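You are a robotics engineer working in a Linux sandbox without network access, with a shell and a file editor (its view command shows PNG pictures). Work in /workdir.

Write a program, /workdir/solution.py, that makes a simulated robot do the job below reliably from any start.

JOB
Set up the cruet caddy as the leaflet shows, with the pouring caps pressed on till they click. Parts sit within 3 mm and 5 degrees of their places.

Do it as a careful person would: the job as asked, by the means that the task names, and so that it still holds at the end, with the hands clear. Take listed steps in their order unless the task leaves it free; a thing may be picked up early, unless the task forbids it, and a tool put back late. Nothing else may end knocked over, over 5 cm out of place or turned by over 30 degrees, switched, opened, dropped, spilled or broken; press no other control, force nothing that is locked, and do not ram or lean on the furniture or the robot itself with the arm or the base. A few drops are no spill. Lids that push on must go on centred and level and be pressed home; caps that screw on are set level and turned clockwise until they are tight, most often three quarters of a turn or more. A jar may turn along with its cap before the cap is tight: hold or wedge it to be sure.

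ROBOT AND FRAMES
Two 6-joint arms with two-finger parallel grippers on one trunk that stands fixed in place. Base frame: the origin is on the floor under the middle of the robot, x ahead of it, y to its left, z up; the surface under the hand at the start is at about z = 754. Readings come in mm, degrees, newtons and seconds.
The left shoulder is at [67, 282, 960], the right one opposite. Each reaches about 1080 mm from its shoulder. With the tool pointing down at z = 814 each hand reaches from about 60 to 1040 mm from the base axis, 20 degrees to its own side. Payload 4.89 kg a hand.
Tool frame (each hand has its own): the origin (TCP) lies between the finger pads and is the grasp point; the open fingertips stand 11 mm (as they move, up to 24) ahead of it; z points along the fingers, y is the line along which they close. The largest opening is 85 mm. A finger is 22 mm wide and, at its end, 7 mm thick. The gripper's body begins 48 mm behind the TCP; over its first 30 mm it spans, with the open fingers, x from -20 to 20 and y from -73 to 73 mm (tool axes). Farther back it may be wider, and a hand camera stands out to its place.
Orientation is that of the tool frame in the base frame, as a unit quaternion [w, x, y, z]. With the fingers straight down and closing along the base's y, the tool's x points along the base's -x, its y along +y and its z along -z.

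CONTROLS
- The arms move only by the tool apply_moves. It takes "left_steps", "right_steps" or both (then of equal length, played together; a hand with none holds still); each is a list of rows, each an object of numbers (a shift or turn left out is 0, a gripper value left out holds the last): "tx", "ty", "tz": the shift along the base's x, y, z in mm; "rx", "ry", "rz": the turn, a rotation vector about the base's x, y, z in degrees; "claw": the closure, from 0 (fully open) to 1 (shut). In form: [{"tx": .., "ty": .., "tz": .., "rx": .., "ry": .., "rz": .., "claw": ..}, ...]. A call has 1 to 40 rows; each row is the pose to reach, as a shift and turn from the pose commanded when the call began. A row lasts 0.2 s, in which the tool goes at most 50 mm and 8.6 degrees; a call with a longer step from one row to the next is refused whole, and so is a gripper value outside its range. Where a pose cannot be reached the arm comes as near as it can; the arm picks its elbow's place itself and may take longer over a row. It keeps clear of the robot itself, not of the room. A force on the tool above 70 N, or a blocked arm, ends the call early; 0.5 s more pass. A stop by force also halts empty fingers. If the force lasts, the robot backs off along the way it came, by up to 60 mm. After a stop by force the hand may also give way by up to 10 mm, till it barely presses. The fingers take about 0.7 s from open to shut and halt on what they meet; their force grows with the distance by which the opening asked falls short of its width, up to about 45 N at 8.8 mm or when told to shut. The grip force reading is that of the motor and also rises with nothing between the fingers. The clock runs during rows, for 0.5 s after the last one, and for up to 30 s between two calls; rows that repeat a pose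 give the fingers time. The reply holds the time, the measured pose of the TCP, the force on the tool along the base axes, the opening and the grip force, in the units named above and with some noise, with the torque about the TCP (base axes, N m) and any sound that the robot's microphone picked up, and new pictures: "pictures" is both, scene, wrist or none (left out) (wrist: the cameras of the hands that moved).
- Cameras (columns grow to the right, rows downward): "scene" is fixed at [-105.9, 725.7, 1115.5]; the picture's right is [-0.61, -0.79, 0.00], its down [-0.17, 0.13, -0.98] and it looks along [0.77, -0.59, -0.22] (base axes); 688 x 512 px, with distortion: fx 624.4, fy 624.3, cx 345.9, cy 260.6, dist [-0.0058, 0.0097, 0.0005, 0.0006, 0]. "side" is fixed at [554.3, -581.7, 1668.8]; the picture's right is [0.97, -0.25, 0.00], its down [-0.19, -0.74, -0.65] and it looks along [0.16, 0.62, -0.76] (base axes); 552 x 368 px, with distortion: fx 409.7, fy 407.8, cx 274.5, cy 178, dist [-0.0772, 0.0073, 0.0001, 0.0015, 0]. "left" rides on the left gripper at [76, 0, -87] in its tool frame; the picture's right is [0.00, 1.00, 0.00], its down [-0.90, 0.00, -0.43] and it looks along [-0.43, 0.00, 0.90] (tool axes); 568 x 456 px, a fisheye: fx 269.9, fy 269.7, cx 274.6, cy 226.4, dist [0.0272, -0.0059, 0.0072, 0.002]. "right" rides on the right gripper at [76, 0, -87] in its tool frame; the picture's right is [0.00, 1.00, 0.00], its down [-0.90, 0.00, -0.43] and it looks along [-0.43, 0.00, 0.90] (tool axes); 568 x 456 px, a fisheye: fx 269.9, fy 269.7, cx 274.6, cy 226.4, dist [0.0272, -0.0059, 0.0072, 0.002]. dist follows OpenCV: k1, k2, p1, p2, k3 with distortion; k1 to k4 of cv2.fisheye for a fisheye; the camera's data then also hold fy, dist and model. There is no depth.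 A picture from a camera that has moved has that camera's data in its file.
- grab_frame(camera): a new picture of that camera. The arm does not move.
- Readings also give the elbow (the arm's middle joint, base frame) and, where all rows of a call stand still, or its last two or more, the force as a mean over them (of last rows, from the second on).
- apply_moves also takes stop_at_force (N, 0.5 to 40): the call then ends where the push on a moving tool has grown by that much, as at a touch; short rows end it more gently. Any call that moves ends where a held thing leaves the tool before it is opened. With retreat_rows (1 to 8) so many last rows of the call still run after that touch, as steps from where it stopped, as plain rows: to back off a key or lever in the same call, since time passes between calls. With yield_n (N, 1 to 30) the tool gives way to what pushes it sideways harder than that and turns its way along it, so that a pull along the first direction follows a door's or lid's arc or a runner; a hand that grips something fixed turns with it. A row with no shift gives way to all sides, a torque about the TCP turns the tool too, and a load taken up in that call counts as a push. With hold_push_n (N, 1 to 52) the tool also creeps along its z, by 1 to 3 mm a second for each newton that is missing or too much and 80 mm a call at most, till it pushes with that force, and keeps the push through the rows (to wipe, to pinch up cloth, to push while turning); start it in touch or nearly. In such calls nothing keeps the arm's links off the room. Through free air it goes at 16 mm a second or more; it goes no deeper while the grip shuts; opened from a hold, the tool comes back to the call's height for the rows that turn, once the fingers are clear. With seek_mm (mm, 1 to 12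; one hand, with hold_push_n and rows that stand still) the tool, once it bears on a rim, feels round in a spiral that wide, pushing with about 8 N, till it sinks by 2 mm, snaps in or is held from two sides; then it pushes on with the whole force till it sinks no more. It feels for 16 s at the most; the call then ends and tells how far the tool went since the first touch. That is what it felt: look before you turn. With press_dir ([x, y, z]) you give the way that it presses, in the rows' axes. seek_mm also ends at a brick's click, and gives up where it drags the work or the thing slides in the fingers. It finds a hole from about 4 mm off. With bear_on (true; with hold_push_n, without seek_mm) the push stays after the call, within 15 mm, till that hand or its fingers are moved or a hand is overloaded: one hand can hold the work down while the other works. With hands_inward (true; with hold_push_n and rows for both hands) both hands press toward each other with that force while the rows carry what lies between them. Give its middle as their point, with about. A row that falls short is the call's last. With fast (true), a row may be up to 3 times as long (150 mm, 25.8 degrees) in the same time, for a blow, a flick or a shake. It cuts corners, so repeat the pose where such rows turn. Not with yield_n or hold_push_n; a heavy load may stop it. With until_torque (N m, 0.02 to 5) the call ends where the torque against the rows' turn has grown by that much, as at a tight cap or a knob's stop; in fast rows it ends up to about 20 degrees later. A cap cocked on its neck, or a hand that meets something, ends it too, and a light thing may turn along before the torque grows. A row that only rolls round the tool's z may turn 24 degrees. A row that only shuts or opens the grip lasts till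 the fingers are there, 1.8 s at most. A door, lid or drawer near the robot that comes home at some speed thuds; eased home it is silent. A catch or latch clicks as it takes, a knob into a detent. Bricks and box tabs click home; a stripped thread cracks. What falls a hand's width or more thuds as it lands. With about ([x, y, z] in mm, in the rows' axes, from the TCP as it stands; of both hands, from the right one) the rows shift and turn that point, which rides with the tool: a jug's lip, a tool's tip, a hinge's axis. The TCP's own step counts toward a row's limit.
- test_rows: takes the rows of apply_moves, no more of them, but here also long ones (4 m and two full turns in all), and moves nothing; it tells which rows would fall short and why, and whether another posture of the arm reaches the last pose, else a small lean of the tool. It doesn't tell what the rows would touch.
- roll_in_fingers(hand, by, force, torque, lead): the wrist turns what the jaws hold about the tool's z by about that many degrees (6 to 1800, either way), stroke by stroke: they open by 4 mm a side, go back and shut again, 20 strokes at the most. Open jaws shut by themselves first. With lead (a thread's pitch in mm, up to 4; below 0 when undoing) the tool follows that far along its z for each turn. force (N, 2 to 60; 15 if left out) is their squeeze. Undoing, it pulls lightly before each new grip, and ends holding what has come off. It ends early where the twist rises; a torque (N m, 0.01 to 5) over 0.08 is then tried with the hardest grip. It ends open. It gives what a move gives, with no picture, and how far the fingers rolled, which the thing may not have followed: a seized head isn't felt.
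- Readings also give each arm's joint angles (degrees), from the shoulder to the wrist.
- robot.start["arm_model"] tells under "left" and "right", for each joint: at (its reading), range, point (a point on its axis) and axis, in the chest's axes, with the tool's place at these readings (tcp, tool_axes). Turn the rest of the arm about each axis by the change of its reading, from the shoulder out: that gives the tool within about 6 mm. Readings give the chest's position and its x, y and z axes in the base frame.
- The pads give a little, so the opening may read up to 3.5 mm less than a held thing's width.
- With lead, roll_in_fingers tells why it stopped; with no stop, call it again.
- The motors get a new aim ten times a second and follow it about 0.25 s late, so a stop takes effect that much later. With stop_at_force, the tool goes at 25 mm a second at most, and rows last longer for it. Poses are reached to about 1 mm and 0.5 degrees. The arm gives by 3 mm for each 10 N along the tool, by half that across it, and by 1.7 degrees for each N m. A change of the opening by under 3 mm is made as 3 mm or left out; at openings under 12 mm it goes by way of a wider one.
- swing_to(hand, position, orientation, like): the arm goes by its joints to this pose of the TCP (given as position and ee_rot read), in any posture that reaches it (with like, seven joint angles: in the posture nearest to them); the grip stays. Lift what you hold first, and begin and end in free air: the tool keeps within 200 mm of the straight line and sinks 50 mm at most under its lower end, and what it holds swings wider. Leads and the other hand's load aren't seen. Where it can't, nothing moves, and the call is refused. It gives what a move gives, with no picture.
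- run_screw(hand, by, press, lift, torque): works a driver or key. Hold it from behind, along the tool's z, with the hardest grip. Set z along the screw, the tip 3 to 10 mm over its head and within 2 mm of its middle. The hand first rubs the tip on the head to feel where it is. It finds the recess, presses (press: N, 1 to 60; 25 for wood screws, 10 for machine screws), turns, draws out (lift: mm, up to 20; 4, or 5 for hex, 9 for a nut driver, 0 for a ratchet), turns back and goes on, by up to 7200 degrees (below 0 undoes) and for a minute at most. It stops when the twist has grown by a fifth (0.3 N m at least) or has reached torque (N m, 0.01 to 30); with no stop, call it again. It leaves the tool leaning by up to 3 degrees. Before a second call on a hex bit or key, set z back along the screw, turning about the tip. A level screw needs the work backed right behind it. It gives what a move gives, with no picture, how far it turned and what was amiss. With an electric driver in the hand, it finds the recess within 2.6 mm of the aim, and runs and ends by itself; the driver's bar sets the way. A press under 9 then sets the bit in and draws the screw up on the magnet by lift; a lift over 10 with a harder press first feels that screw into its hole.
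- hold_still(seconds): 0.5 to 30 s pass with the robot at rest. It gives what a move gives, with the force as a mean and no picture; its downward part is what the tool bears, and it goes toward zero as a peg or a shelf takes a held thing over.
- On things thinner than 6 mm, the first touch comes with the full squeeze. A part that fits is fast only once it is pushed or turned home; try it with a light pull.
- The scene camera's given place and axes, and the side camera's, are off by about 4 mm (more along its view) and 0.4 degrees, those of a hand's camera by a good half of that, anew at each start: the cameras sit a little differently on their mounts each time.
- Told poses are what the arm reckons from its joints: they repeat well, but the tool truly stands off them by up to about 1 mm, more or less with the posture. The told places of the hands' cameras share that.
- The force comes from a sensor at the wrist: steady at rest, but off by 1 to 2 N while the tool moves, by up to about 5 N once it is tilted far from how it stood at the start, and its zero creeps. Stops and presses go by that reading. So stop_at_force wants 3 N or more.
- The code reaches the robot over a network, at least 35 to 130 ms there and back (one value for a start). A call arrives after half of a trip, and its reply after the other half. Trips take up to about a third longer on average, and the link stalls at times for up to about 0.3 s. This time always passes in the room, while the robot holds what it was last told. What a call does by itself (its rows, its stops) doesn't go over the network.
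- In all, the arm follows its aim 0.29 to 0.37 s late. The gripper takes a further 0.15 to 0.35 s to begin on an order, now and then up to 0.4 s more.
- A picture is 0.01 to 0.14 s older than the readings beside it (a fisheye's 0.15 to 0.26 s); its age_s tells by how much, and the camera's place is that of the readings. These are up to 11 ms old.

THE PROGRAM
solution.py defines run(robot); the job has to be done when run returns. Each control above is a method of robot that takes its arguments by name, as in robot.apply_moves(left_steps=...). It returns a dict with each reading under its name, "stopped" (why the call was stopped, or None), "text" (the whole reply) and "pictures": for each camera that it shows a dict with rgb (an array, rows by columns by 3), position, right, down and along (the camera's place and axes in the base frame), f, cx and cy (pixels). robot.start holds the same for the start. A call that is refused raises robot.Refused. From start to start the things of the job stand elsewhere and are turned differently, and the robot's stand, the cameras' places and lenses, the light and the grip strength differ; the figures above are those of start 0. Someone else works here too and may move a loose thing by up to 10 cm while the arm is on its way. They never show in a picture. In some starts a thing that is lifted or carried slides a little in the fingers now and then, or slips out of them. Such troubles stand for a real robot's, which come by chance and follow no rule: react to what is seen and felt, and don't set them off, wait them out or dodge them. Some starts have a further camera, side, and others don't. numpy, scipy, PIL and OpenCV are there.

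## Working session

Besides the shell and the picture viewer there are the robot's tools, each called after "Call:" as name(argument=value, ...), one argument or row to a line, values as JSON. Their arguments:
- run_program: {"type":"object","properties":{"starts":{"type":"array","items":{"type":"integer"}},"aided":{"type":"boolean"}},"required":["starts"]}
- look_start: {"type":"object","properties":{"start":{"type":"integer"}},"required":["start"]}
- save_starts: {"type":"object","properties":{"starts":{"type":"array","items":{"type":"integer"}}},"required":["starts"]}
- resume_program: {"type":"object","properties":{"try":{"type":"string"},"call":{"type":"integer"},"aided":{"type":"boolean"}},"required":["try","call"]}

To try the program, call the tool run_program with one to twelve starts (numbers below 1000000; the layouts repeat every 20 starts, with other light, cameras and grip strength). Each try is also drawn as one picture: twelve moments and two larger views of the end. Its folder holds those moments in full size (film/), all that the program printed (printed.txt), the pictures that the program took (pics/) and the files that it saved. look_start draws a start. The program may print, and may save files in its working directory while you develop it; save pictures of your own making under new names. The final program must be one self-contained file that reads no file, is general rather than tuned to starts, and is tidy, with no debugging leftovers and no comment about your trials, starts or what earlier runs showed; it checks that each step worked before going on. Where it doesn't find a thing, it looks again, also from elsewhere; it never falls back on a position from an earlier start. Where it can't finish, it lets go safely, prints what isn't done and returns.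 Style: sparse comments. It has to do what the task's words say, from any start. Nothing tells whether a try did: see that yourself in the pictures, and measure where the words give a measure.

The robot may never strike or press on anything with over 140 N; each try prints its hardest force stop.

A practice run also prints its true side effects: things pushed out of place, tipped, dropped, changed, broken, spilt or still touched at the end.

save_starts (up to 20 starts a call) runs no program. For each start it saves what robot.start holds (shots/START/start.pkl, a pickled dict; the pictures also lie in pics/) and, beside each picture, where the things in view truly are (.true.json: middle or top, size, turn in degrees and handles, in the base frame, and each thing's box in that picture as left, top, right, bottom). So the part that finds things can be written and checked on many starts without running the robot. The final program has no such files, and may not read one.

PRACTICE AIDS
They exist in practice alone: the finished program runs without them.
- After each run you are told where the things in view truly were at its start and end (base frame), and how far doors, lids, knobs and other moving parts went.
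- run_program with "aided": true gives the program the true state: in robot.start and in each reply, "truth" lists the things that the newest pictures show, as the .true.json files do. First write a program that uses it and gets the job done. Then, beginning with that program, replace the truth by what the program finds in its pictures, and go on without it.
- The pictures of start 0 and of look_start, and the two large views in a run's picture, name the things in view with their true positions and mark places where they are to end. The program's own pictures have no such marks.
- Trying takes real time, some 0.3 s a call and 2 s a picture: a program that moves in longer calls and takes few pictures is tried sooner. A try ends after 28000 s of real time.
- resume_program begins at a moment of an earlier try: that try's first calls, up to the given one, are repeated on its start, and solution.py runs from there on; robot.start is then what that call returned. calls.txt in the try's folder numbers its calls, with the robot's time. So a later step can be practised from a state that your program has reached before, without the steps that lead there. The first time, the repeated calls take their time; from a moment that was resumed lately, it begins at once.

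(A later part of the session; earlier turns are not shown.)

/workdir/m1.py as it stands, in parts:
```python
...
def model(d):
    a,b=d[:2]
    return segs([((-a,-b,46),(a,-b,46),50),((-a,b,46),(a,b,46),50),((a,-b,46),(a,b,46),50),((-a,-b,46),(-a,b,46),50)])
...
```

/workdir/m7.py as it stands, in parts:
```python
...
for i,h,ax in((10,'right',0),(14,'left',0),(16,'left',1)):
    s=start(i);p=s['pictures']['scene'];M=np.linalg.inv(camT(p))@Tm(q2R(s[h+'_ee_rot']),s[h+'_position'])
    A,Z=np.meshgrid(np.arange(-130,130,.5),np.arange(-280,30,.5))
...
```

Call:
run_program(
  starts=[20,21,22,23,24,25,26,27,28,29],
  aided=true,
)

```text
start 20: the program ran to its end; ended at 51 s after 21 calls; force stops 0; side effects: none; picture: runs/004_start20/film.png
truly, at the start (base frame, mm): cruet caddy middle [622.0, 186.0, 777.0], turned 62.0 degrees; long divider middle [647.0, 460.0, 788.0], turned -84.0 degrees; short divider middle [563.0, 451.0, 788.0], turned -84.0 degrees; number sign middle [767.0, 474.0, 832.0], turned -71.0 degrees; soy cruet middle [846.0, 209.0, 804.0], turned -68.0 degrees; vinegar cruet middle [747.0, 11.0, 804.0], turned -30.0 degrees; chilli pot middle [971.0, -257.0, 784.0], turned 49.0 degrees; chilli pot lid middle [867.0, 57.0, 768.0], turned 9.0 degrees; wipes carton middle [708.0, -252.0, 791.0], turned -101.0 degrees; pouring cap middle [565.0, -111.0, 767.0], turned -179.0 degrees; pouring cap middle [736.0, -88.0, 767.0], turned -58.0 degrees; divider rest middle [605.0, 455.0, 765.0], turned -84.0 degrees; sign rest middle [767.0, 474.0, 765.0], turned -71.0 degrees
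truly, at the end (base frame, mm): cruet caddy middle [622.0, 186.0, 777.0], turned 62.0 degrees; long divider middle [647.0, 460.0, 788.0], turned -84.0 degrees; short divider middle [563.0, 451.0, 788.0], turned -84.0 degrees; number sign middle [767.0, 474.0, 832.0], turned -71.0 degrees; soy cruet middle [846.0, 209.0, 804.0], turned -68.0 degrees; vinegar cruet middle [747.0, 11.0, 804.0], turned -30.0 degrees; chilli pot middle [971.0, -257.0, 784.0], turned 49.0 degrees; chilli pot lid middle [867.0, 57.0, 768.0], turned 9.0 degrees; wipes carton middle [708.0, -252.0, 791.0], turned -101.0 degrees; pouring cap middle [565.0, -111.0, 767.0], turned -179.0 degrees; pouring cap middle [736.0, -88.0, 767.0], turned -58.0 degrees; divider rest middle [605.0, 455.0, 765.0], turned -84.0 degrees

start 21: the program ran to its end; ended at 55 s after 21 calls; force stops 0; side effects: none; picture: runs/004_start21/film.png
truly, at the start (base frame, mm): cruet caddy middle [618.0, 57.0, 767.0], turned -115.0 degrees; long divider middle [737.0, 297.0, 778.0], turned -115.0 degrees; short divider middle [661.0, 332.0, 778.0], turned -115.0 degrees; number sign middle [894.0, 279.0, 822.0], turned -106.0 degrees; soy cruet middle [756.0, -121.0, 794.0], turned -124.0 degrees; vinegar cruet middle [590.0, -149.0, 794.0], turned -17.0 degrees; chilli pot middle [831.0, -2.0, 774.0], turned -41.0 degrees; chilli pot lid middle [748.0, -392.0, 759.0], turned -163.0 degrees; wipes carton middle [909.0, -315.0, 782.0], turned 32.0 degrees; pouring cap middle [600.0, -248.0, 757.0], turned -121.0 degrees; pouring cap middle [737.0, -236.0, 757.0], turned -59.0 degrees; divider rest middle [699.0, 315.0, 755.0], turned -115.0 degrees; sign rest middle [894.0, 279.0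, 755.0], turned -106.0 degrees
truly, at the end (base frame, mm): cruet caddy middle [618.0, 57.0, 767.0], turned -115.0 degrees; long divider middle [737.0, 297.0, 778.0], turned -115.0 degrees; short divider middle [661.0, 332.0, 778.0], turned -115.0 degrees; number sign middle [894.0, 279.0, 822.0], turned -106.0 degrees; soy cruet middle [756.0, -121.0, 794.0], turned -124.0 degrees; vinegar cruet middle [590.0, -149.0, 794.0], turned -17.0 degrees; chilli pot middle [831.0, -2.0, 774.0], turned -41.0 degrees; chilli pot lid middle [748.0, -392.0, 759.0], turned -163.0 degrees; wipes carton middle [909.0, -315.0, 782.0], turned 32.0 degrees; pouring cap middle [600.0, -248.0, 757.0], turned -121.0 degrees; pouring cap middle [737.0, -236.0, 757.0], turned -59.0 degrees

start 22: the program ran to its end; ended at 51 s after 21 calls; force stops 0; side effects: none; picture: runs/004_start22/film.png
truly, at the start (base frame, mm): cruet caddy middle [619.0, 149.0, 763.0], turned -3.0 degrees; long divider middle [648.0, 359.0, 774.0], turned -111.0 degrees; short divider middle [570.0, 389.0, 774.0], turned -111.0 degrees; number sign middle [763.0, 420.0, 818.0], turned -75.0 degrees; soy cruet middle [473.0, -238.0, 790.0], turned -166.0 degrees; vinegar cruet middle [440.0, 55.0, 790.0], turned 166.0 degrees; chilli pot middle [847.0, -2.0, 770.0], turned -10.0 degrees; chilli pot lid middle [709.0, -348.0, 754.0], turned 43.0 degrees; wipes carton middle [755.0, -178.0, 777.0], turned 89.0 degrees; pouring cap middle [976.0, -189.0, 753.0], turned 122.0 degrees; pouring cap middle [618.0, -56.0, 753.0], turned 157.0 degrees; divider rest middle [609.0, 374.0, 751.0], turned -111.0 degrees
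truly, at the end (base frame, mm): cruet caddy middle [619.0, 149.0, 763.0], turned -3.0 degrees; long divider middle [648.0, 359.0, 774.0], turned -111.0 degrees; short divider middle [570.0, 389.0, 774.0], turned -111.0 degrees; number sign middle [763.0, 420.0, 818.0], turned -75.0 degrees; soy cruet middle [473.0, -238.0, 790.0], turned -166.0 degrees; vinegar cruet middle [440.0, 55.0, 790.0], turned 166.0 degrees; chilli pot middle [847.0, -2.0, 770.0], turned -10.0 degrees; chilli pot lid middle [709.0, -348.0, 754.0], turned 43.0 degrees; wipes carton middle [755.0, -178.0, 777.0], turned 89.0 degrees; pouring cap middle [976.0, -189.0, 753.0], turned 122.0 degrees; pouring cap middle [618.0, -56.0, 753.0], turned 157.0 degrees; divider rest middle [609.0, 374.0, 751.0], turned -111.0 degrees

start 23: the program ran to its end; ended at 54 s after 21 calls; force stops 0; side effects: none; picture: runs/004_start23/film.png
truly, at the start (base frame, mm): cruet caddy middle [529.0, 5.0, 766.0], turned -71.0 degrees; long divider middle [539.0, 306.0, 777.0], turned -71.0 degrees; short divider middle [460.0, 279.0, 777.0], turned -71.0 degrees; number sign middle [720.0, 403.0, 821.0], turned -89.0 degrees; soy cruet middle [648.0, -153.0, 793.0], turned -81.0 degrees; vinegar cruet middle [720.0, -187.0, 793.0], turned -174.0 degrees; chilli pot middle [718.0, -399.0, 773.0], turned -49.0 degrees; chilli pot lid middle [840.0, -219.0, 758.0], turned -109.0 degrees; wipes carton middle [809.0, -106.0, 781.0], turned 171.0 degrees; pouring cap middle [636.0, -307.0, 756.0], turned -78.0 degrees; pouring cap middle [783.0, 40.0, 756.0], turned -87.0 degrees; divider rest middle [499.0, 293.0, 754.0], turned -71.0 degrees; sign rest middle [720.0, 403.0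, 754.0], turned -89.0 degrees
truly, at the end (base frame, mm): cruet caddy middle [529.0, 5.0, 766.0], turned -71.0 degrees; long divider middle [539.0, 306.0, 777.0], turned -71.0 degrees; short divider middle [460.0, 279.0, 777.0], turned -71.0 degrees; number sign middle [720.0, 403.0, 821.0], turned -89.0 degrees; soy cruet middle [648.0, -153.0, 793.0], turned -81.0 degrees; vinegar cruet middle [720.0, -187.0, 793.0], turned -174.0 degrees; chilli pot middle [718.0, -399.0, 773.0], turned -49.0 degrees; chilli pot lid middle [840.0, -219.0, 758.0], turned -109.0 degrees; wipes carton middle [809.0, -106.0, 781.0], turned 171.0 degrees; pouring cap middle [636.0, -307.0, 756.0], turned -78.0 degrees; pouring cap middle [783.0, 40.0, 756.0], turned -87.0 degrees; divider rest middle [499.0, 293.0, 754.0], turned -71.0 degrees

start 24: the program ran to its end; ended at 53 s after 21 calls; force stops 0; side effects: none; picture: runs/004_start24/film.png
truly, at the start (base frame, mm): cruet caddy middle [492.0, 70.0, 773.0], turned -117.0 degrees; long divider middle [711.0, 446.0, 784.0], turned -97.0 degrees; short divider middle [627.0, 456.0, 784.0], turned -97.0 degrees; number sign middle [834.0, 295.0, 828.0], turned -127.0 degrees; soy cruet middle [790.0, 175.0, 800.0], turned 91.0 degrees; vinegar cruet middle [792.0, -92.0, 800.0], turned 95.0 degrees; chilli pot middle [860.0, -17.0, 780.0], turned -179.0 degrees; chilli pot lid middle [818.0, -294.0, 764.0], turned 79.0 degrees; wipes carton middle [682.0, -239.0, 787.0], turned 148.0 degrees; pouring cap middle [655.0, 249.0, 763.0], turned 114.0 degrees; pouring cap middle [517.0, -243.0, 763.0], turned 95.0 degrees; divider rest middle [669.0, 451.0, 761.0], turned -97.0 degrees; sign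 rest middle [834.0, 295.0, 761.0], turned -127.0 degrees
truly, at the end (base frame, mm): cruet caddy middle [492.0, 70.0, 773.0], turned -117.0 degrees; long divider middle [711.0, 446.0, 784.0], turned -97.0 degrees; short divider middle [627.0, 456.0, 784.0], turned -97.0 degrees; number sign middle [834.0, 295.0, 828.0], turned -127.0 degrees; soy cruet middle [790.0, 175.0, 800.0], turned 91.0 degrees; vinegar cruet middle [792.0, -92.0, 800.0], turned 95.0 degrees; chilli pot middle [860.0, -17.0, 780.0], turned -179.0 degrees; chilli pot lid middle [818.0, -294.0, 764.0], turned 79.0 degrees; wipes carton middle [682.0, -239.0, 787.0], turned 148.0 degrees; pouring cap middle [655.0, 249.0, 763.0], turned 114.0 degrees; pouring cap middle [517.0, -243.0, 763.0], turned 95.0 degrees; divider rest middle [669.0, 451.0, 761.0], turned -97.0 degrees

start 25: the program ran to its end; ended at 51 s after 21 calls; force stops 0; side effects: none; picture: runs/004_start25/film.png
truly, at the start (base frame, mm): cruet caddy middle [618.0, 66.0, 765.0], turned 85.0 degrees; long divider middle [787.0, 296.0, 776.0], turned -105.0 degrees; short divider middle [706.0, 318.0, 776.0], turned -105.0 degrees; number sign middle [899.0, 246.0, 820.0], turned -99.0 degrees; soy cruet middle [846.0, 123.0, 792.0], turned 28.0 degrees; vinegar cruet middle [791.0, -187.0, 792.0], turned -82.0 degrees; chilli pot middle [844.0, -17.0, 772.0], turned 63.0 degrees; chilli pot lid middle [667.0, -318.0, 757.0], turned -153.0 degrees; wipes carton middle [603.0, -142.0, 780.0], turned -47.0 degrees; pouring cap middle [733.0, -108.0, 755.0], turned -113.0 degrees; pouring cap middle [1069.0, -248.0, 755.0], turned 102.0 degrees; divider rest middle [746.0, 307.0, 753.0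], turned -105.0 degrees; sign rest middle [899.0, 246.0, 753.0], turned -99.0 degrees
truly, at the end (base frame, mm): cruet caddy middle [618.0, 66.0, 765.0], turned 85.0 degrees; long divider middle [787.0, 296.0, 776.0], turned -105.0 degrees; short divider middle [706.0, 318.0, 776.0], turned -105.0 degrees; number sign middle [899.0, 246.0, 820.0], turned -99.0 degrees; soy cruet middle [846.0, 123.0, 792.0], turned 28.0 degrees; vinegar cruet middle [791.0, -187.0, 792.0], turned -82.0 degrees; chilli pot middle [844.0, -17.0, 772.0], turned 63.0 degrees; chilli pot lid middle [667.0, -318.0, 757.0], turned -153.0 degrees; wipes carton middle [603.0, -142.0, 780.0], turned -47.0 degrees; pouring cap middle [733.0, -108.0, 755.0], turned -113.0 degrees; pouring cap middle [1069.0, -248.0, 755.0], turned 102.0 degrees

start 26: the program ran to its end; ended at 53 s after 21 calls; force stops 0; side effects: none; picture: runs/004_start26/film.png
truly, at the start (base frame, mm): cruet caddy middle [585.0, 10.0, 768.0], turned -3.0 degrees; long divider middle [639.0, 339.0, 779.0], turned -58.0 degrees; short divider middle [567.0, 295.0, 779.0], turned -58.0 degrees; number sign middle [799.0, 357.0, 823.0], turned -57.0 degrees; soy cruet middle [744.0, -64.0, 795.0], turned -101.0 degrees; vinegar cruet middle [987.0, -213.0, 795.0], turned 158.0 degrees; chilli pot middle [777.0, -316.0, 775.0], turned -64.0 degrees; chilli pot lid middle [635.0, -281.0, 760.0], turned -166.0 degrees; wipes carton middle [623.0, -398.0, 783.0], turned -127.0 degrees; pouring cap middle [842.0, -5.0, 758.0], turned -74.0 degrees; pouring cap middle [777.0, 31.0, 758.0], turned 166.0 degrees; divider rest middle [603.0, 317.0, 756.0], turned -58.0 degrees; sign rest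 middle [799.0, 357.0, 756.0], turned -57.0 degrees
truly, at the end (base frame, mm): cruet caddy middle [585.0, 10.0, 768.0], turned -3.0 degrees; long divider middle [639.0, 339.0, 779.0], turned -58.0 degrees; short divider middle [567.0, 295.0, 779.0], turned -58.0 degrees; number sign middle [799.0, 357.0, 823.0], turned -57.0 degrees; soy cruet middle [744.0, -64.0, 795.0], turned -101.0 degrees; vinegar cruet middle [987.0, -213.0, 795.0], turned 158.0 degrees; chilli pot middle [777.0, -316.0, 775.0], turned -64.0 degrees; chilli pot lid middle [635.0, -281.0, 760.0], turned -166.0 degrees; wipes carton middle [623.0, -398.0, 783.0], turned -127.0 degrees; pouring cap middle [842.0, -5.0, 758.0], turned -74.0 degrees; pouring cap middle [777.0, 31.0, 758.0], turned 166.0 degrees; divider rest middle [603.0, 317.0, 756.0], turned -58.0 degrees

start 27: the program ran to its end; ended at 51 s after 21 calls; force stops 0; side effects: none; picture: runs/004_start27/film.png
truly, at the start (base frame, mm): cruet caddy middle [589.0, 194.0, 763.0], turned 166.0 degrees; long divider middle [674.0, 448.0, 774.0], turned -116.0 degrees; short divider middle [599.0, 485.0, 774.0], turned -116.0 degrees; number sign middle [836.0, 380.0, 818.0], turned -92.0 degrees; soy cruet middle [875.0, 135.0, 790.0], turned -126.0 degrees; vinegar cruet middle [834.0, -241.0, 790.0], turned -51.0 degrees; chilli pot middle [640.0, -65.0, 770.0], turned -70.0 degrees; chilli pot lid middle [927.0, -85.0, 755.0], turned 106.0 degrees; wipes carton middle [1040.0, -178.0, 778.0], turned -140.0 degrees; pouring cap middle [792.0, 114.0, 753.0], turned -128.0 degrees; pouring cap middle [668.0, 50.0, 753.0], turned 127.0 degrees; divider rest middle [637.0, 467.0, 751.0],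 turned -116.0 degrees; sign rest middle [836.0, 380.0, 751.0], turned -92.0 degrees
truly, at the end (base frame, mm): cruet caddy middle [589.0, 194.0, 763.0], turned 166.0 degrees; long divider middle [674.0, 448.0, 774.0], turned -116.0 degrees; short divider middle [599.0, 485.0, 774.0], turned -116.0 degrees; number sign middle [836.0, 380.0, 818.0], turned -92.0 degrees; soy cruet middle [875.0, 135.0, 790.0], turned -126.0 degrees; vinegar cruet middle [834.0, -241.0, 790.0], turned -51.0 degrees; chilli pot middle [640.0, -65.0, 770.0], turned -70.0 degrees; chilli pot lid middle [927.0, -85.0, 755.0], turned 106.0 degrees; wipes carton middle [1040.0, -178.0, 778.0], turned -140.0 degrees; pouring cap middle [792.0, 114.0, 753.0], turned -128.0 degrees; pouring cap middle [668.0, 50.0, 753.0], turned 127.0 degrees; divider rest middle [637.0, 467.0, 751.0], turned -116.0 degrees

start 28: the program ran to its end; ended at 52 s after 21 calls; force stops 0; side effects: none; picture: runs/004_start28/film.png
truly, at the start (base frame, mm): cruet caddy middle [568.0, 67.0, 780.0], turned 96.0 degrees; long divider middle [670.0, 303.0, 791.0], turned -81.0 degrees; short divider middle [587.0, 289.0, 791.0], turned -81.0 degrees; number sign middle [784.0, 223.0, 835.0], turned -67.0 degrees; soy cruet middle [806.0, -84.0, 807.0], turned 143.0 degrees; vinegar cruet middle [616.0, -305.0, 807.0], turned -80.0 degrees; chilli pot middle [606.0, -131.0, 787.0], turned 126.0 degrees; chilli pot lid middle [524.0, -384.0, 771.0], turned -137.0 degrees; wipes carton middle [728.0, -278.0, 794.0], turned -78.0 degrees; pouring cap middle [777.0, -370.0, 770.0], turned -103.0 degrees; pouring cap middle [696.0, -183.0, 770.0], turned 161.0 degrees; divider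 rest middle [629.0, 296.0, 768.0], turned -81.0 degrees; sign rest middle [784.0, 223.0, 768.0], turned -67.0 degrees
truly, at the end (base frame, mm): cruet caddy middle [568.0, 67.0, 780.0], turned 96.0 degrees; long divider middle [670.0, 303.0, 791.0], turned -81.0 degrees; short divider middle [587.0, 289.0, 791.0], turned -81.0 degrees; number sign middle [784.0, 223.0, 835.0], turned -67.0 degrees; soy cruet middle [806.0, -84.0, 807.0], turned 143.0 degrees; vinegar cruet middle [616.0, -305.0, 807.0], turned -80.0 degrees; chilli pot middle [606.0, -131.0, 787.0], turned 126.0 degrees; chilli pot lid middle [524.0, -384.0, 771.0], turned -137.0 degrees; wipes carton middle [728.0, -278.0, 794.0], turned -78.0 degrees; pouring cap middle [777.0, -370.0, 770.0], turned -103.0 degrees; pouring cap middle [696.0, -183.0, 770.0], turned 161.0 degrees; divider rest middle [629.0, 296.0, 768.0], turned -81.0 degrees

start 29: the program ran to its end; ended at 53 s after 21 calls; force stops 0; side effects: none; picture: runs/004_start29/film.png
truly, at the start (base frame, mm): cruet caddy middle [730.0, 64.0, 766.0], turned -33.0 degrees; long divider middle [670.0, 313.0, 777.0], turned -87.0 degrees; short divider middle [586.0, 308.0, 777.0], turned -87.0 degrees; number sign middle [806.0, 326.0, 821.0], turned -73.0 degrees; soy cruet middle [607.0, -287.0, 793.0], turned 89.0 degrees; vinegar cruet middle [619.0, -466.0, 793.0], turned -40.0 degrees; chilli pot middle [544.0, -140.0, 773.0], turned -95.0 degrees; chilli pot lid middle [816.0, -152.0, 757.0], turned 128.0 degrees; wipes carton middle [818.0, -329.0, 780.0], turned 58.0 degrees; pouring cap middle [682.0, -163.0, 756.0], turned 151.0 degrees; pouring cap middle [489.0, 51.0, 756.0],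 turned 43.0 degrees; divider rest middle [628.0, 311.0, 754.0], turned -87.0 degrees; sign rest middle [806.0, 326.0, 754.0], turned -73.0 degrees
truly, at the end (base frame, mm): cruet caddy middle [730.0, 64.0, 766.0], turned -33.0 degrees; long divider middle [670.0, 313.0, 777.0], turned -87.0 degrees; short divider middle [586.0, 308.0, 777.0], turned -87.0 degrees; number sign middle [806.0, 326.0, 821.0], turned -73.0 degrees; soy cruet middle [607.0, -287.0, 793.0], turned 89.0 degrees; vinegar cruet middle [619.0, -466.0, 793.0], turned -40.0 degrees; chilli pot middle [544.0, -140.0, 773.0], turned -95.0 degrees; chilli pot lid middle [816.0, -152.0, 757.0], turned 128.0 degrees; wipes carton middle [818.0, -329.0, 780.0], turned 58.0 degrees; pouring cap middle [682.0, -163.0, 756.0], turned 151.0 degrees; pouring cap middle [489.0, 51.0, 756.0], turned 43.0 degrees; divider rest middle [628.0, 311.0, 754.0], turned -87.0 degrees
```

```bash
cd /workdir; cat > src/p1_geom.py <<'E'
"""Sets up the cruet caddy: dividers, sign, cruets, caps, pot, wipes and lid.

Every thing has a small solid model. Colour and outline find it in the hand cameras' pictures, an
edge fit gives its pose, and the same models keep the hands clear. Lengths are in mm, angles in
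degrees, poses are 4 x 4 matrices.
"""
import functools
import itertools

import cv2
import numpy as np
from scipy.spatial.transform import Rotation

UP = np.array([0.0, 0.0, 1.0])


# ---------------------------------------------------------------- frames

def frame(x=0.0, y=0.0, z=0.0, rx=0.0, ry=0.0, rz=0.0):
    pose = np.eye(4)
    pose[:3, :3] = cv2.Rodrigues(np.radians(np.array([rx, ry, rz], float)))[0]
    pose[:3, 3] = x, y, z
    return pose


def inv(pose):
    return np.linalg.inv(pose)


def apply(pose, points):
    return points @ pose[:3, :3].T + pose[:3, 3]


def turn_of(pose):
    return Rotation.from_matrix(pose[:3, :3]).as_rotvec(degrees=True)


def moved(pose, shift=(0, 0, 0), turn=(0, 0, 0), about=None):
    """The pose turned about a point (its own origin by default) and shifted, in base axes."""
    about = pose[:3, 3] if about is None else about
    return frame(*(about + shift), *turn) @ frame(*-about) @ pose


def raised(pose, by):
    return frame(z=by) @ pose


def norm(vectors):
    return np.sqrt(np.sum(np.square(vectors), axis=-1))


def unit(vectors):
    return vectors / (norm(vectors)[..., None] + 1e-12)


def angle(a, b):
    return np.degrees(np.arccos(np.clip(unit(a) @ unit(b), -1, 1)))


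def wrap(degrees):
    return (degrees + 180) % 360 - 180


def ramp(value, zero, one):
    return np.clip((value - zero) / (one - zero), 0, 1)


def spaced(low, high, step):
    count = max(1, round((high - low) / step))
    return low + (np.arange(count) + 0.5) * (high - low) / count


# ---------------------------------------------------------------- shapes

def box(half_x, half_y, bottom, top, x=0.0, y=0.0):
    return np.array([[x - half_x, y - half_y, bottom], [x + half_x, y + half_y, top]], float)


def carve(block, *holes):
    """What the holes leave of a box, as a list of boxes."""
    pieces = [block]
    for hole in holes:
        kept = []
        for piece in pieces:
            if (piece[0] >= hole[1]).any() or (piece[1] <= hole[0]).any():
                kept.append(piece)
                continue
            for axis, end in itertools.product((2, 1, 0), (0, 1)):
                if piece[0, axis] < hole[end, axis] < piece[1, axis]:
                    kept.append(piece.copy())
                    kept[-1][1 - end, axis] = piece[end, axis] = hole[end, axis]
        pieces = kept
    return pieces


def box_distance(points, boxes):
    out = np.maximum(boxes[:, 0] - points[:, None], points[:, None] - boxes[:, 1])
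    return (norm(np.maximum(out, 0)) + np.minimum(out.max(2), 0)).min(1)


def ray_spans(points, rays, boxes):
    """Where each ray, from 0 to 1, enters and leaves each box."""
    rays = np.where(np.abs(rays) < 1e-9, 1e-9, rays)[:, None]
    a, b = (boxes[:, 0] - points[:, None]) / rays, (boxes[:, 1] - points[:, None]) / rays
    return np.maximum(np.minimum(a, b).max(2), 0), np.minimum(np.maximum(a, b).min(2), 1)


class Shape:
    """Boxes and a turned part, given as (radius, height) pairs. The origin is under its middle."""

    def __init__(self, boxes=(), profile=(), bores=()):
        self.boxes = np.array(boxes, float).reshape(-1, 2, 3)
        self.profile = np.array(profile, float).reshape(-1, 2)
        self.bores = bores
        self.round = not len(boxes)
        corners = list(self.boxes.reshape(-1, 3))
        corners += [(s * r, s * r, z) for r, z in profile for s in (-1, 1)]
        self.bounds = np.array([np.min(corners, 0), np.max(corners, 0)])
        self.centre = self.bounds.mean(0)
        self.size = self.bounds[1] - self.bounds[0]
        self.radius = norm(self.size) / 2

    def distance(self, points):
        """Distance from the surface, negative inside."""
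        out = np.full(len(points), np.inf)
        if len(self.boxes):
            out = box_distance(points, self.boxes)
        if len(self.profile):
            radii, heights = self.profile.T
            line = np.vstack([(0, heights[0]), self.profile, (0, heights[-1])])
            spots = np.c_[norm(points[:, :2]), points[:, 2]]
            step, off = np.diff(line, axis=0), spots[:, None] - line[:-1]
            part = np.clip((off * step).sum(2) / norm(step) ** 2, 0, 1)
            gap = norm(off - part[..., None] * step).min(1)
            out = np.minimum(out, np.where(self.in_turned(points), -gap, gap))
        return out

    def in_turned(self, points):
        radii, heights = self.profile.T
        return norm(points[..., :2]) < np.interp(points[..., 2], heights, radii, 0, 0)

    def hides(self, points, eye):
        hidden = np.zeros(len(points), bool)
        enter, leave = ray_spans(points, eye - points, self.bounds[None])
        near = np.flatnonzero(enter < leave)
        points, rays = points[near], eye - points[near]
        if len(near) and len(self.boxes):
            hidden[near] = np.less(*ray_spans(points, rays, self.boxes)).any(1)
        if len(near) and len(self.profile):
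            steps = enter[near] + (leave - enter)[near] * np.linspace(0.1, 0.98, 14) ** 1.5
            hidden[near] |= self.in_turned(points[:, None] + steps[..., None] * rays[:, None]).any(1)
        return hidden

    @functools.cached_property
    def creases(self):
        """Rows of point, direction and outward normal along the sharp edges."""
        rows, axes, step = [], np.eye(3), np.clip(self.radius / 25, 1.5, 6)
        for piece, k, i, j in itertools.product(self.boxes, range(3), (0, 1), (0, 1)):
            u, v = axes[k - 2] * (2 * i - 1), axes[k - 1] * (2 * j - 1)
            points = piece[i] * abs(u) + piece[j] * abs(v)
            points = points + np.outer(spaced(*piece[:, k], step), axes[k])
            sides = np.array([u + v, u - v, v - u])
            free = np.array([self.distance(points + 0.1 * side) > 0 for side in sides]).T
            rows += [(p, axes[k], unit(f @ sides)) for p, f in zip(points, free) if f.sum() % 2]
        normals = np.vstack([(0, -1), self.flank_normals(), (0, 1)])
        rings = [(*p, *unit(a + b)) for p, a, b in zip(self.profile, normals, normals[1:])
                 if a[0] * b[1] - a[1] * b[0] > 0.4]
        rings += [(r, z, 0, np.sign(z - self.centre[2])) for r, z in self.bores]
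        for r, z, outward, upward in rings:
            for a in spaced(0, 2 * np.pi, step / r):
                e = np.array([np.cos(a), np.sin(a), 0])
                rows.append((r * e + z * UP, np.cross(UP, e), outward * e + upward * UP))
        return np.array(rows)

    def flank_normals(self):
        return unit(np.diff(self.profile, axis=0))[:, ::-1] * (1, -1)

    def edges(self, eye):
        """The creases and, as the eye sees it, the outline of the turned part."""
        rows = []
        for low, high, (outward, upward) in zip(self.profile, self.profile[1:], self.flank_normals()):
            cosine = (low[0] - upward * (eye[2] - low[1]) / outward) / (norm(eye[:2]) + 1e-9)
            for side in (-1, 1) if abs(cosine) < 1 else ():
                a = np.arctan2(eye[1], eye[0]) + side * np.arccos(cosine)
                plane = np.array([[np.cos(a), np.sin(a), 0], UP])
                along = unit(high - low)
                rows += [np.array([low + s * along, along, (outward, upward)]) @ plane
                         for s in spaced(0, norm(high - low), 1.5)]
        return np.concatenate([self.creases, np.reshape(rows, (-1, 3, 3))]).transpose(1, 0, 2)

    @functools.cached_property
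    def skin(self):
        """Points all over the surface."""
        points, step = [], np.clip(self.radius / 8, 4, 10)

        def span(low, high):
            return np.linspace(low, high, 2 + int(norm(np.atleast_1d(high - low)) / step))

        for piece in self.boxes:
            points += list(itertools.product(*(span(*ends) for ends in piece.T)))
        if len(self.profile):
            line = np.vstack([(1, self.profile[0, 1]), self.profile, (1, self.profile[-1, 1])])
            for r, z in np.vstack([span(a, b)[1:] for a, b in zip(line, line[1:])]):
                turns = np.linspace(0, 2 * np.pi, 4 * int(2 + 1.5 * r / step), endpoint=False)
                points += [(r * np.cos(a), r * np.sin(a), z) for a in turns]
        points = np.array(points)
        return points[self.distance(points) > -0.01]


def fingertip(opening):
    """How far ahead of the TCP the fingers end."""
    return np.sqrt(57.15 ** 2 - (opening / 2 - 6.2) ** 2) - 33.1


@functools.lru_cache(None)
def hand_shape(opening, margin=0.0):
    """The gripper in the tool frame; with a margin, only what its own camera can see of it."""
    half, tip = opening / 2, fingertip(opening)
    boxes = [box(30, 42, -100, -61)]
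    for s in (-1, 1):
        boxes += [box(11, 3.7, tip - 38, tip, y=s * (half + 3.7)),
                  box(7, 3.3, tip - 48, tip - 4, y=s * (half + 10.7)),
                  box(19.5, 7, tip - 62, tip - 46, y=s * (half + 7)),
                  box(19.5, 10, -78, tip - 58, y=s * (half * 0.7 + 8)),
                  box(14, 9, -78, tip - 46, y=s * (half + 23)),
                  box(14, 16, -100, tip - 72, y=s * (half * 0.4 + 41))]
    if margin:
        return Shape([piece + [[-margin], [margin]] for piece in boxes])
    return Shape(boxes + [box(34, 16, -125, -82, x=71), box(10, 22, -123, -83, x=-46)],
                 [(40, -195), (40, -100)])


RIM, FLOOR = 46, 10
CADDY = Shape(carve(box(89, 84.5, 0, RIM), box(79, 65, FLOOR, 99, y=-9.5), box(51, 4.5, FLOOR, 99, y=70),
                    box(83, 3.5, FLOOR, 99, y=-9.5), box(3.5, 69, FLOOR, 99, x=-14, y=-9.5)))
LONG_DIVIDER = Shape(carve(box(82.5, 3, 0, 52), box(3.5, 9, 26, 99, x=-14)))
SHORT_DIVIDER = Shape(carve(box(68.5, 3, 0, 52), box(3.5, 9, -9, 26)))
SIGN = Shape([box(50, 4, 0, 140)])
CRUET = Shape(profile=[(24.3, 0.6), (24.4, 67.3), (12.5, 88), (12.3, 99.8)], bores=[(7.9, 100)])
CAP = Shape(profile=[(17, 0), (16.9, 16.3), (5, 19), (3.7, 25.8)])
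POT = Shape(carve(box(39, 26, 0, 59.7), box(35.6, 22.6, 4, 99)))
LID = Shape([box(39, 26, 7, 11.2), box(35, 22, 0, 7)], [(7, 11.2), (9, 16), (10.4, 28.2)])
CARTON = Shape([box(40, 25, 0, 75)])
LEAFLET = Shape([box(210, 1, 0, 297, y=1)])
LEAFLET_LEAN = frame(rx=-27)
EASEL = Shape([box(205, 90, 0, 6, y=103), box(205, 55, 0, 90, y=110), box(205, 22, 0, 180, y=122)])
REST_FLOOR = 8


def rest_shape(plate):
    """The base and the rails that hold a plate, in the plate's frame."""
    rails = [box(50, 3, 0, 14, y=s * (plate.size[1] / 2 + 3.6)) for s in (-1, 1)]
    return Shape(rails + [box(60 if plate is SIGN else 95, 30, -REST_FLOOR, -0.5)])


class Thing:
    def __init__(self, name, shape, colour=None, pose=None):
        self.name, self.shape, self.colour, self.pose = name, shape, colour, pose

    def at(self, pose):
        return Thing(self.name, self.shape, self.colour, pose)

    @property
    def centre(self):
        return apply(self.pose, self.shape.centre)

    @property
    def skin(self):
        return apply(self.pose, self.shape.skin)

    def hides(self, points, eye):
        back = inv(self.pose)
        return self.shape.hides(apply(back, points), apply(back, eye))


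def clearance(points, things, enough=25.0):
    """The least distance from the points to the things, up to what is enough."""
    low, high = points.min(0), points.max(0)
    for thing in things:
        centre, bounds = thing.centre, thing.shape.bounds
        if norm(np.clip(centre, low, high) - centre) < thing.shape.radius + enough:
            local, reach = apply(inv(thing.pose), points), max(enough, 0)
            local = local[((local > bounds[0] - reach) & (local < bounds[1] + reach)).all(1)]
            if len(local):
                enough = min(enough, thing.shape.distance(local).min())
    return enough
E
cat > src/p2_vision.py <<'E'


# ---------------------------------------------------------------- seeing

class Camera:
    """A hand camera. `fix` and `zoom` correct the place and the focal length that it is said to have."""

    def __init__(self):
        self.fix, self.zoom, self.mounts = np.eye(4), 1.0, []

    @property
    def mount(self):
        mean = np.mean(self.mounts, axis=0)
        return frame(*mean[:3, 3], *turn_of(mean))


class View:
    """One picture of a hand camera."""

    def __init__(self, camera, picture, tool, opening):
        self.camera, self.lens, self.opening = camera, picture, opening
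        axes = np.c_[picture["right"], picture["down"], picture["along"]]
        self.told = frame(*picture["position"], *turn_of(axes))
        camera.mounts.append(inv(tool) @ self.told)
        self.image = cv2.GaussianBlur(np.asarray(picture["rgb"], np.float32), (0, 0), 0.7)
        middle = cv2.blur(self.image[60:260, 100:460], (1, 3))
        self.grain = max(0.8, np.median(norm(np.diff(middle, axis=1))))

    @property
    def pose(self):
        return self.told @ self.camera.fix

    @property
    def eye(self):
        return self.pose[:3, 3]

    @property
    def tool(self):
        return self.told @ inv(self.camera.mount)

    def project(self, points):
        local, lens = apply(inv(self.pose), points), self.lens
        off = norm(local[..., :2]) + 1e-9
        bearing = np.minimum(np.arctan2(off, local[..., 2]), 1.5)
        scale = bearing * np.polyval([*lens["dist"][::-1], 1], bearing ** 2) * self.camera.zoom / off
        return local[..., :2] * scale[..., None] * (lens["f"], lens["fy"]) + (lens["cx"], lens["cy"])

    def shows(self, points, things, hand_margin=2.5):
        pixels, eye = self.project(points), self.eye
        seen = ((pixels > 6) & (pixels < np.subtract(self.image.shape[1::-1], 7))).all(1)
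        seen &= norm(pixels - (self.lens["cx"], self.lens["cy"])) < 1.04 * self.lens["f"]
        hand = Thing("hand", hand_shape(round(self.opening), hand_margin), pose=self.tool)
        for thing in [hand, *things]:
            seen[seen] = ~thing.hides(points[seen], eye)
        return seen

    @functools.cached_property
    def tones(self):
        """Redness, blueness and lightness of each pixel, and those of the table."""
        r, g, b = np.log(cv2.GaussianBlur(self.image, (0, 0), 0.7) + 8).transpose(2, 0, 1)
        tones = np.dstack([r - g, b - g, (r + g + b) / 3])
        some = tones[70:250:3, 50:500:3].reshape(-1, 3)
        bluish = some[:, 1] - some[:, 0]
        return tones, np.median(some[bluish >= min(0.1, np.percentile(bluish, 90))], axis=0)

    def has_colour(self, colour, pixels):
        tones, (table_red, table_blue, table_light) = self.tones
        red, blue, light = np.moveaxis(sample(tones, pixels), -1, 0)
        light = light - table_light
        if colour == "wood":
            return ramp(red - blue, 0.08, 0.2) * ramp(red, 0.55, 0.42) * ramp(red, -0.1, -0.03)
        if colour == "orange":
            return ramp(red, 0.25, 0.38) * ramp(red, 1.0, 0.85) * ramp(blue, -0.1, -0.25)
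        if colour == "red":
            return ramp(red, 0.4, 0.6) * ramp(red + 0.3 * blue, 0.42, 0.6)
        if colour == "blue":
            return ramp(blue - table_blue, 0.1, 0.22)
        if colour == "green":
            return ramp(table_blue - blue, 0.03, 0.08) * ramp(-red - blue, 0.06, 0.14) * ramp(red, 0.04, -0.02)
        grey = ramp(np.hypot(red, blue), 0.36, 0.24)
        if colour == "white":
            return grey * ramp(light + 2 * (red - blue - table_red + table_blue), 0.15, 0.4) * ramp(light, -0.3, 0)
        return ramp(light, -0.25, -0.5) * np.maximum(grey, ramp(light, -0.5, -0.8)) * ramp(red, 0.35, 0.2)

    def edge_offsets(self, pixels, normals, reach):
        """How far along each normal the likeliest edge lies, and its contrast over the grain."""
        steps = np.arange(-reach - 1, reach + 1.01, 0.5)
        line = pixels[:, None] + steps[:, None] * normals[:, None]
        aside = (normals[:, ::-1] * (1, -1))[:, None]
        strip = sum(sample(self.image, line + k * aside, cv2.INTER_CUBIC) for k in (-1, 0, 1)) / 3
        slope, steps = norm(strip[:, 2:] - strip[:, :-2]) / self.grain, steps[2:-2]
        before, here, after = slope[:, :-2], slope[:, 1:-1], slope[:, 2:]
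        peaks = here * ((here >= before) & (here >= after))
        best = np.argmax(peaks / (peaks + 8) * np.exp(-0.5 * (steps / reach) ** 2), axis=1)
        at = np.arange(len(best)), best
        bend = before[at] - 2 * here[at] + after[at] - 1e-6
        return steps[best] + 0.25 * np.clip((before[at] - after[at]) / bend, -1, 1), peaks[at]

    def match(self, points, directions, reach):
        """For edge points: pixels per mm of their motion, offset in pixels, weight, pixels per zoom."""
        pixels = self.project(points)
        along = (self.project(points + 0.1 * directions) - pixels) / 0.1
        normals = unit(along[:, ::-1] * (1, -1))
        offsets, contrast = self.edge_offsets(pixels, normals, reach)
        shifts = self.project(points[:, None] + 0.1 * np.eye(3)) - pixels[:, None]
        gains = (shifts * normals[:, None]).sum(2) / 0.1
        outward = ((pixels - (self.lens["cx"], self.lens["cy"])) * normals).sum(1)
        return Matches(points, gains, offsets, ramp(contrast, 1.8, 5), np.minimum(norm(along), 1), outward)


Matches = collections.namedtuple("Matches", "points gains offsets contrast length outward")


def sample(image, pixels, how=cv2.INTER_LINEAR):
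    grid = np.asarray(pixels, np.float32).reshape(-1, pixels.shape[-2], 2)
    out = cv2.remap(image, grid, None, how, borderMode=cv2.BORDER_REPLICATE)
    return out.reshape(pixels.shape[:-1] + image.shape[2:])


def visible_edges(thing, view, others):
    """Points and directions of the edges that the view shows, in the thing's frame."""
    points, directions, outward = thing.shape.edges(apply(inv(thing.pose), view.eye))
    seen = view.shows(apply(thing.pose, points + 0.4 * outward), [thing, *others])
    return points[seen], directions[seen]


def match_edges(pose, edges, view, reach):
    return view.match(apply(pose, edges[0]), edges[1] @ pose[:3, :3].T, reach)


def motion_rows(found, pivot):
    """Pixels that each match moves per mm and degree of a motion in the pivot's axes."""
    turning = np.radians(np.cross(found.points - pivot[:3, 3], found.gains))
    return np.c_[found.gains @ pivot[:3, :3], turning @ pivot[:3, :3]]


def robust_step(rows, offsets, weights, scale, slack, so_far):
    """Least squares that ignores outliers, with a prior of the given slack about zero."""
    prior, step = np.asarray(slack, float) ** -2, np.zeros(len(slack))
    for width in (4, 2, 1.4, 1, 1, 1):
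        weighted = rows.T * weights / (1 + ((offsets - rows @ step) / (scale * width)) ** 2)
        step = np.linalg.solve(weighted @ rows + np.diag(prior), weighted @ offsets - prior * so_far)
    return step


ON_TABLE = (20, 20, 0.3, 0.02, 0.02, 20)
COARSE, FINE = (7, 5, 3, 2, 2), (3, 2, 1.5)


def fit(thing, views, others=(), slack=ON_TABLE, reaches=COARSE, pivot=None):
    """The thing moved so that its edges lie on those in the pictures."""
    pivot = frame(*thing.centre) if pivot is None else pivot
    motion, now = np.zeros(6), thing
    for k, reach in enumerate(reaches):
        if k % 3 == 0:
            shown = [(visible_edges(now, view, others), view) for view in views]
        found = [match_edges(now.pose, edges, view, reach) for edges, view in shown if len(edges[0])]
        if not found:
            break
        found = Matches(*map(np.concatenate, zip(*found)))
        motion += robust_step(motion_rows(found, pivot), found.offsets, found.contrast * found.length,
                              reach / 4, slack, motion)
        now = thing.at(pivot @ frame(*motion) @ inv(pivot) @ thing.pose)
    return now


def evidence(thing, view, others):
    """How much of the thing's edges the view should show, the share that it does, and that of its colour."""
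    edges = visible_edges(thing, view, others)
    skin = thing.skin[::1 + len(thing.shape.skin) // 400]
    skin = skin[view.shows(skin + unit(view.eye - skin), [thing, *others])]
    if len(edges[0]) < 8 or len(skin) < 4:
        return 0.0, 0.0, 0.0
    found = match_edges(thing.pose, edges, view, 2.5)
    hits = ramp(found.contrast, 0, 0.5) * ramp(np.abs(found.offsets), 2.2, 0.7)
    inner = skin + 2 * unit(thing.centre - skin)
    return (found.length.sum(), np.average(hits, weights=found.length + 1e-9),
            view.has_colour(thing.colour, view.project(inner)).mean())


def likeness(thing, views, others=()):
    """From 0 to 1, how well the pictures bear out the thing at its pose."""
    amount, edges, colour = np.array([evidence(thing, view, others) for view in views]).T
    return (amount * edges * ramp(colour, 0.1, 0.6)).sum() / (amount.sum() + 3)


def outline(shape, stance):
    """Height, points and directions of the edges that stand out most from above in a stance."""
    eye = np.array([0.0, 0.01, 1e5])
    local_eye = apply(inv(stance), eye)
    points, directions, outward = shape.edges(local_eye)
    seen = ~shape.hides(points + 0.4 * outward, local_eye)
    points, directions = apply(stance, points[seen]), directions[seen] @ stance[:3, :3].T
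    level = np.abs(directions[:, 2]) < 0.3
    points, directions = points[level], directions[level]
    together = np.abs(points[:, 2] - points[:, 2:]) < 1.5
    counts = together.sum(1)
    rank = -points[:, 2] if shape is LEAFLET else points[:, 2]
    chosen = together[np.argmax(rank + 1000 * (counts > 0.85 * counts.max()))]
    return points[chosen, 2].mean(), points[chosen, :2], directions[chosen, :2]


def plan_view(views, colour, xs, ys, z, others):
    """The pictures laid over each other on a level plane: the colour's share and the edges' direction."""
    grid = np.dstack([*np.meshgrid(xs, ys), np.full((len(ys), len(xs)), z)])
    total, count = np.zeros(grid.shape, np.float32), np.zeros(grid.shape[:2], np.float32)
    for view in views:
        coarse = grid[2::4, 2::4]
        seen = view.shows(coarse.reshape(-1, 3), others, 4.0).reshape(coarse.shape[:2])
        weight = cv2.resize(np.float32(seen * (300 / norm(coarse - view.eye)) ** 2), count.shape[::-1])
        pixels = view.project(grid)
        flat = sample(view.image, pixels)
        gx, gy = (cv2.Sobel(flat, -1, *order) / 8 for order in ((1, 0), (0, 1)))
        xx, yy, xy = (gx * gx).sum(2), (gy * gy).sum(2), (gx * gy).sum(2)
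        power = xx + yy + (3 * view.grain) ** 2
        layers = np.dstack([view.has_colour(colour, pixels), (yy - xx) / power, -2 * xy / power])
        total += weight[..., None] * layers
        count += weight
    return total / (count[..., None] + 0.03)


def proposals(thing, stance, views, area, others, count=4, cell=2.5):
    """Poses at which the thing's colour and its outline in that stance show in the plan view."""
    z, points, directions = outline(thing.shape, stance)
    half = int(norm(points).max() / cell) + 6
    xs, ys = (np.arange(low - half * cell, high + half * cell, cell) for low, high in area)
    plan = plan_view(views, thing.colour, xs, ys, z, others)
    colour, edges = np.ascontiguousarray(plan[..., 0]), cv2.GaussianBlur(plan[..., 1:], (0, 0), 0.8)
    if thing.shape is LEAFLET:
        yaws = np.arange(-135, -45, 1.5)
    elif thing.shape.round:
        yaws = [0] if abs(stance[2, 2]) > 0.99 else np.arange(0, 360, 10)
    else:
        yaws = np.arange(0, 180, 3 if half > 28 else 5)
    scores = []
    for yaw in yaws:
        spin = frame(rz=yaw)[:2, :2]
        cells, (dx, dy) = np.int32(np.round(points @ spin.T / cell)) + half, spin @ directions.T
        lines = np.zeros((2 * half + 1, 2 * half + 1, 2), np.float32)
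        np.add.at(lines, (cells[:, 1], cells[:, 0]), np.c_[dx * dx - dy * dy, 2 * dx * dy] / len(dx))
        if thing.shape is LEAFLET:
            cells = cells + np.int32(np.round(3 * spin[:, 1]))
        face = cv2.fillConvexPoly(np.zeros(lines.shape[:2], np.float32), cv2.convexHull(cells), 1)
        scores.append(cv2.matchTemplate(colour, face / face.sum(), cv2.TM_CCORR)
                      * (0.1 + cv2.matchTemplate(edges, lines, cv2.TM_CCORR)))
    best, best_yaw = np.max(scores, 0), np.argmax(scores, 0)
    floor = max(0.02, 0.35 * best.max())
    for _ in range(count):
        row, col = np.unravel_index(np.argmax(best), best.shape)
        if best[row, col] < floor:
            return
        yield frame(xs[col + half], ys[row + half], rz=yaws[best_yaw[row, col]]) @ stance
        cv2.circle(best, (int(col), int(row)), max(6, half // 2), 0, -1)


def look_alikes(thing):
    """The poses that give the thing the same outline."""
    yaws = {CADDY: (0, 90, 180, 270), LONG_DIVIDER: (0, 180)}.get(thing.shape, (0,))
    return [thing.at(thing.pose @ frame(rz=yaw)) for yaw in yaws]


def search(thing, stances, views, area, others, slack=ON_TABLE):
    """The best likeness of the thing within the area, and the thing at that pose."""
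    best = 0.0, None
    for stance in stances:
        for pose in proposals(thing, stance, views, area, others):
            near = sorted(views, key=lambda view: norm(view.eye - pose[:3, 3]))[:6]
            for guess in look_alikes(thing.at(pose)):
                guess = fit(guess, near, others, slack)
                score = likeness(guess, near, others)
                if score > best[0] and clearance(guess.skin, others, 0) > -4:
                    best = score, guess
    return best


PAD_EDGES = np.array([row for s in (-1, 1) for row in (
    [((x, s * 42.6, 10), (1, 0, 0)) for x in range(-8, 9, 2)]
    + [((-10.5, s * 42.6, z), (0, 0, 1)) for z in range(-20, 8, 3)]
    + [((9.5, s * y, 10), (0, 1, 0)) for y in (44.5, 45.5, 46.5, 47.5)])], float).transpose(1, 0, 2)


def calibrate(camera, views, things, others, reaches=(8, 6, 4, 3, 2, 2, 1.5)):
    """Corrects the camera by its own open fingers and by things seen from several sides."""
    slack = [3] * 3 + [0.4] * 3 + [0.2] + [9, 9, 9, 0.05, 0.05, 9] * len(things)
    total = np.zeros(len(slack))
    for reach in reaches:
        blocks = []
        for view, k in itertools.product(views, range(-1, len(things))):
            if k < 0:
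                found = match_edges(view.tool, PAD_EDGES, view, reach * (2 if reach > 4 else 1))
            else:
                edges = visible_edges(things[k], view, things[:k] + things[k + 1:] + others)
                if not len(edges[0]):
                    continue
                found = match_edges(things[k].pose, edges, view, reach)
            rows = np.zeros((len(found.points), len(slack)))
            rows[:, :6], rows[:, 6] = -motion_rows(found, view.pose), found.outward / 100
            if k >= 0:
                rows[:, 7 + 6 * k:13 + 6 * k] = motion_rows(found, frame(*things[k].centre))
            blocks.append((rows, found.offsets, found.contrast * found.length * (PADW if k < 0 else 1)))
        step = robust_step(*map(np.concatenate, zip(*blocks)), reach / 4, slack, total)
        total += step
        camera.fix, camera.zoom = camera.fix @ frame(*step[:6]), camera.zoom + step[6] / 100
        things = [thing.at(moved(thing.pose, motion[:3], motion[3:], thing.centre))
                  for thing, motion in zip(things, step[7:].reshape(-1, 6))]
    return things


PADW = 1
E
sed -i 's/^import functools/import collections\nimport functools/' src/p1_geom.py
```

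```text
(no output)
```

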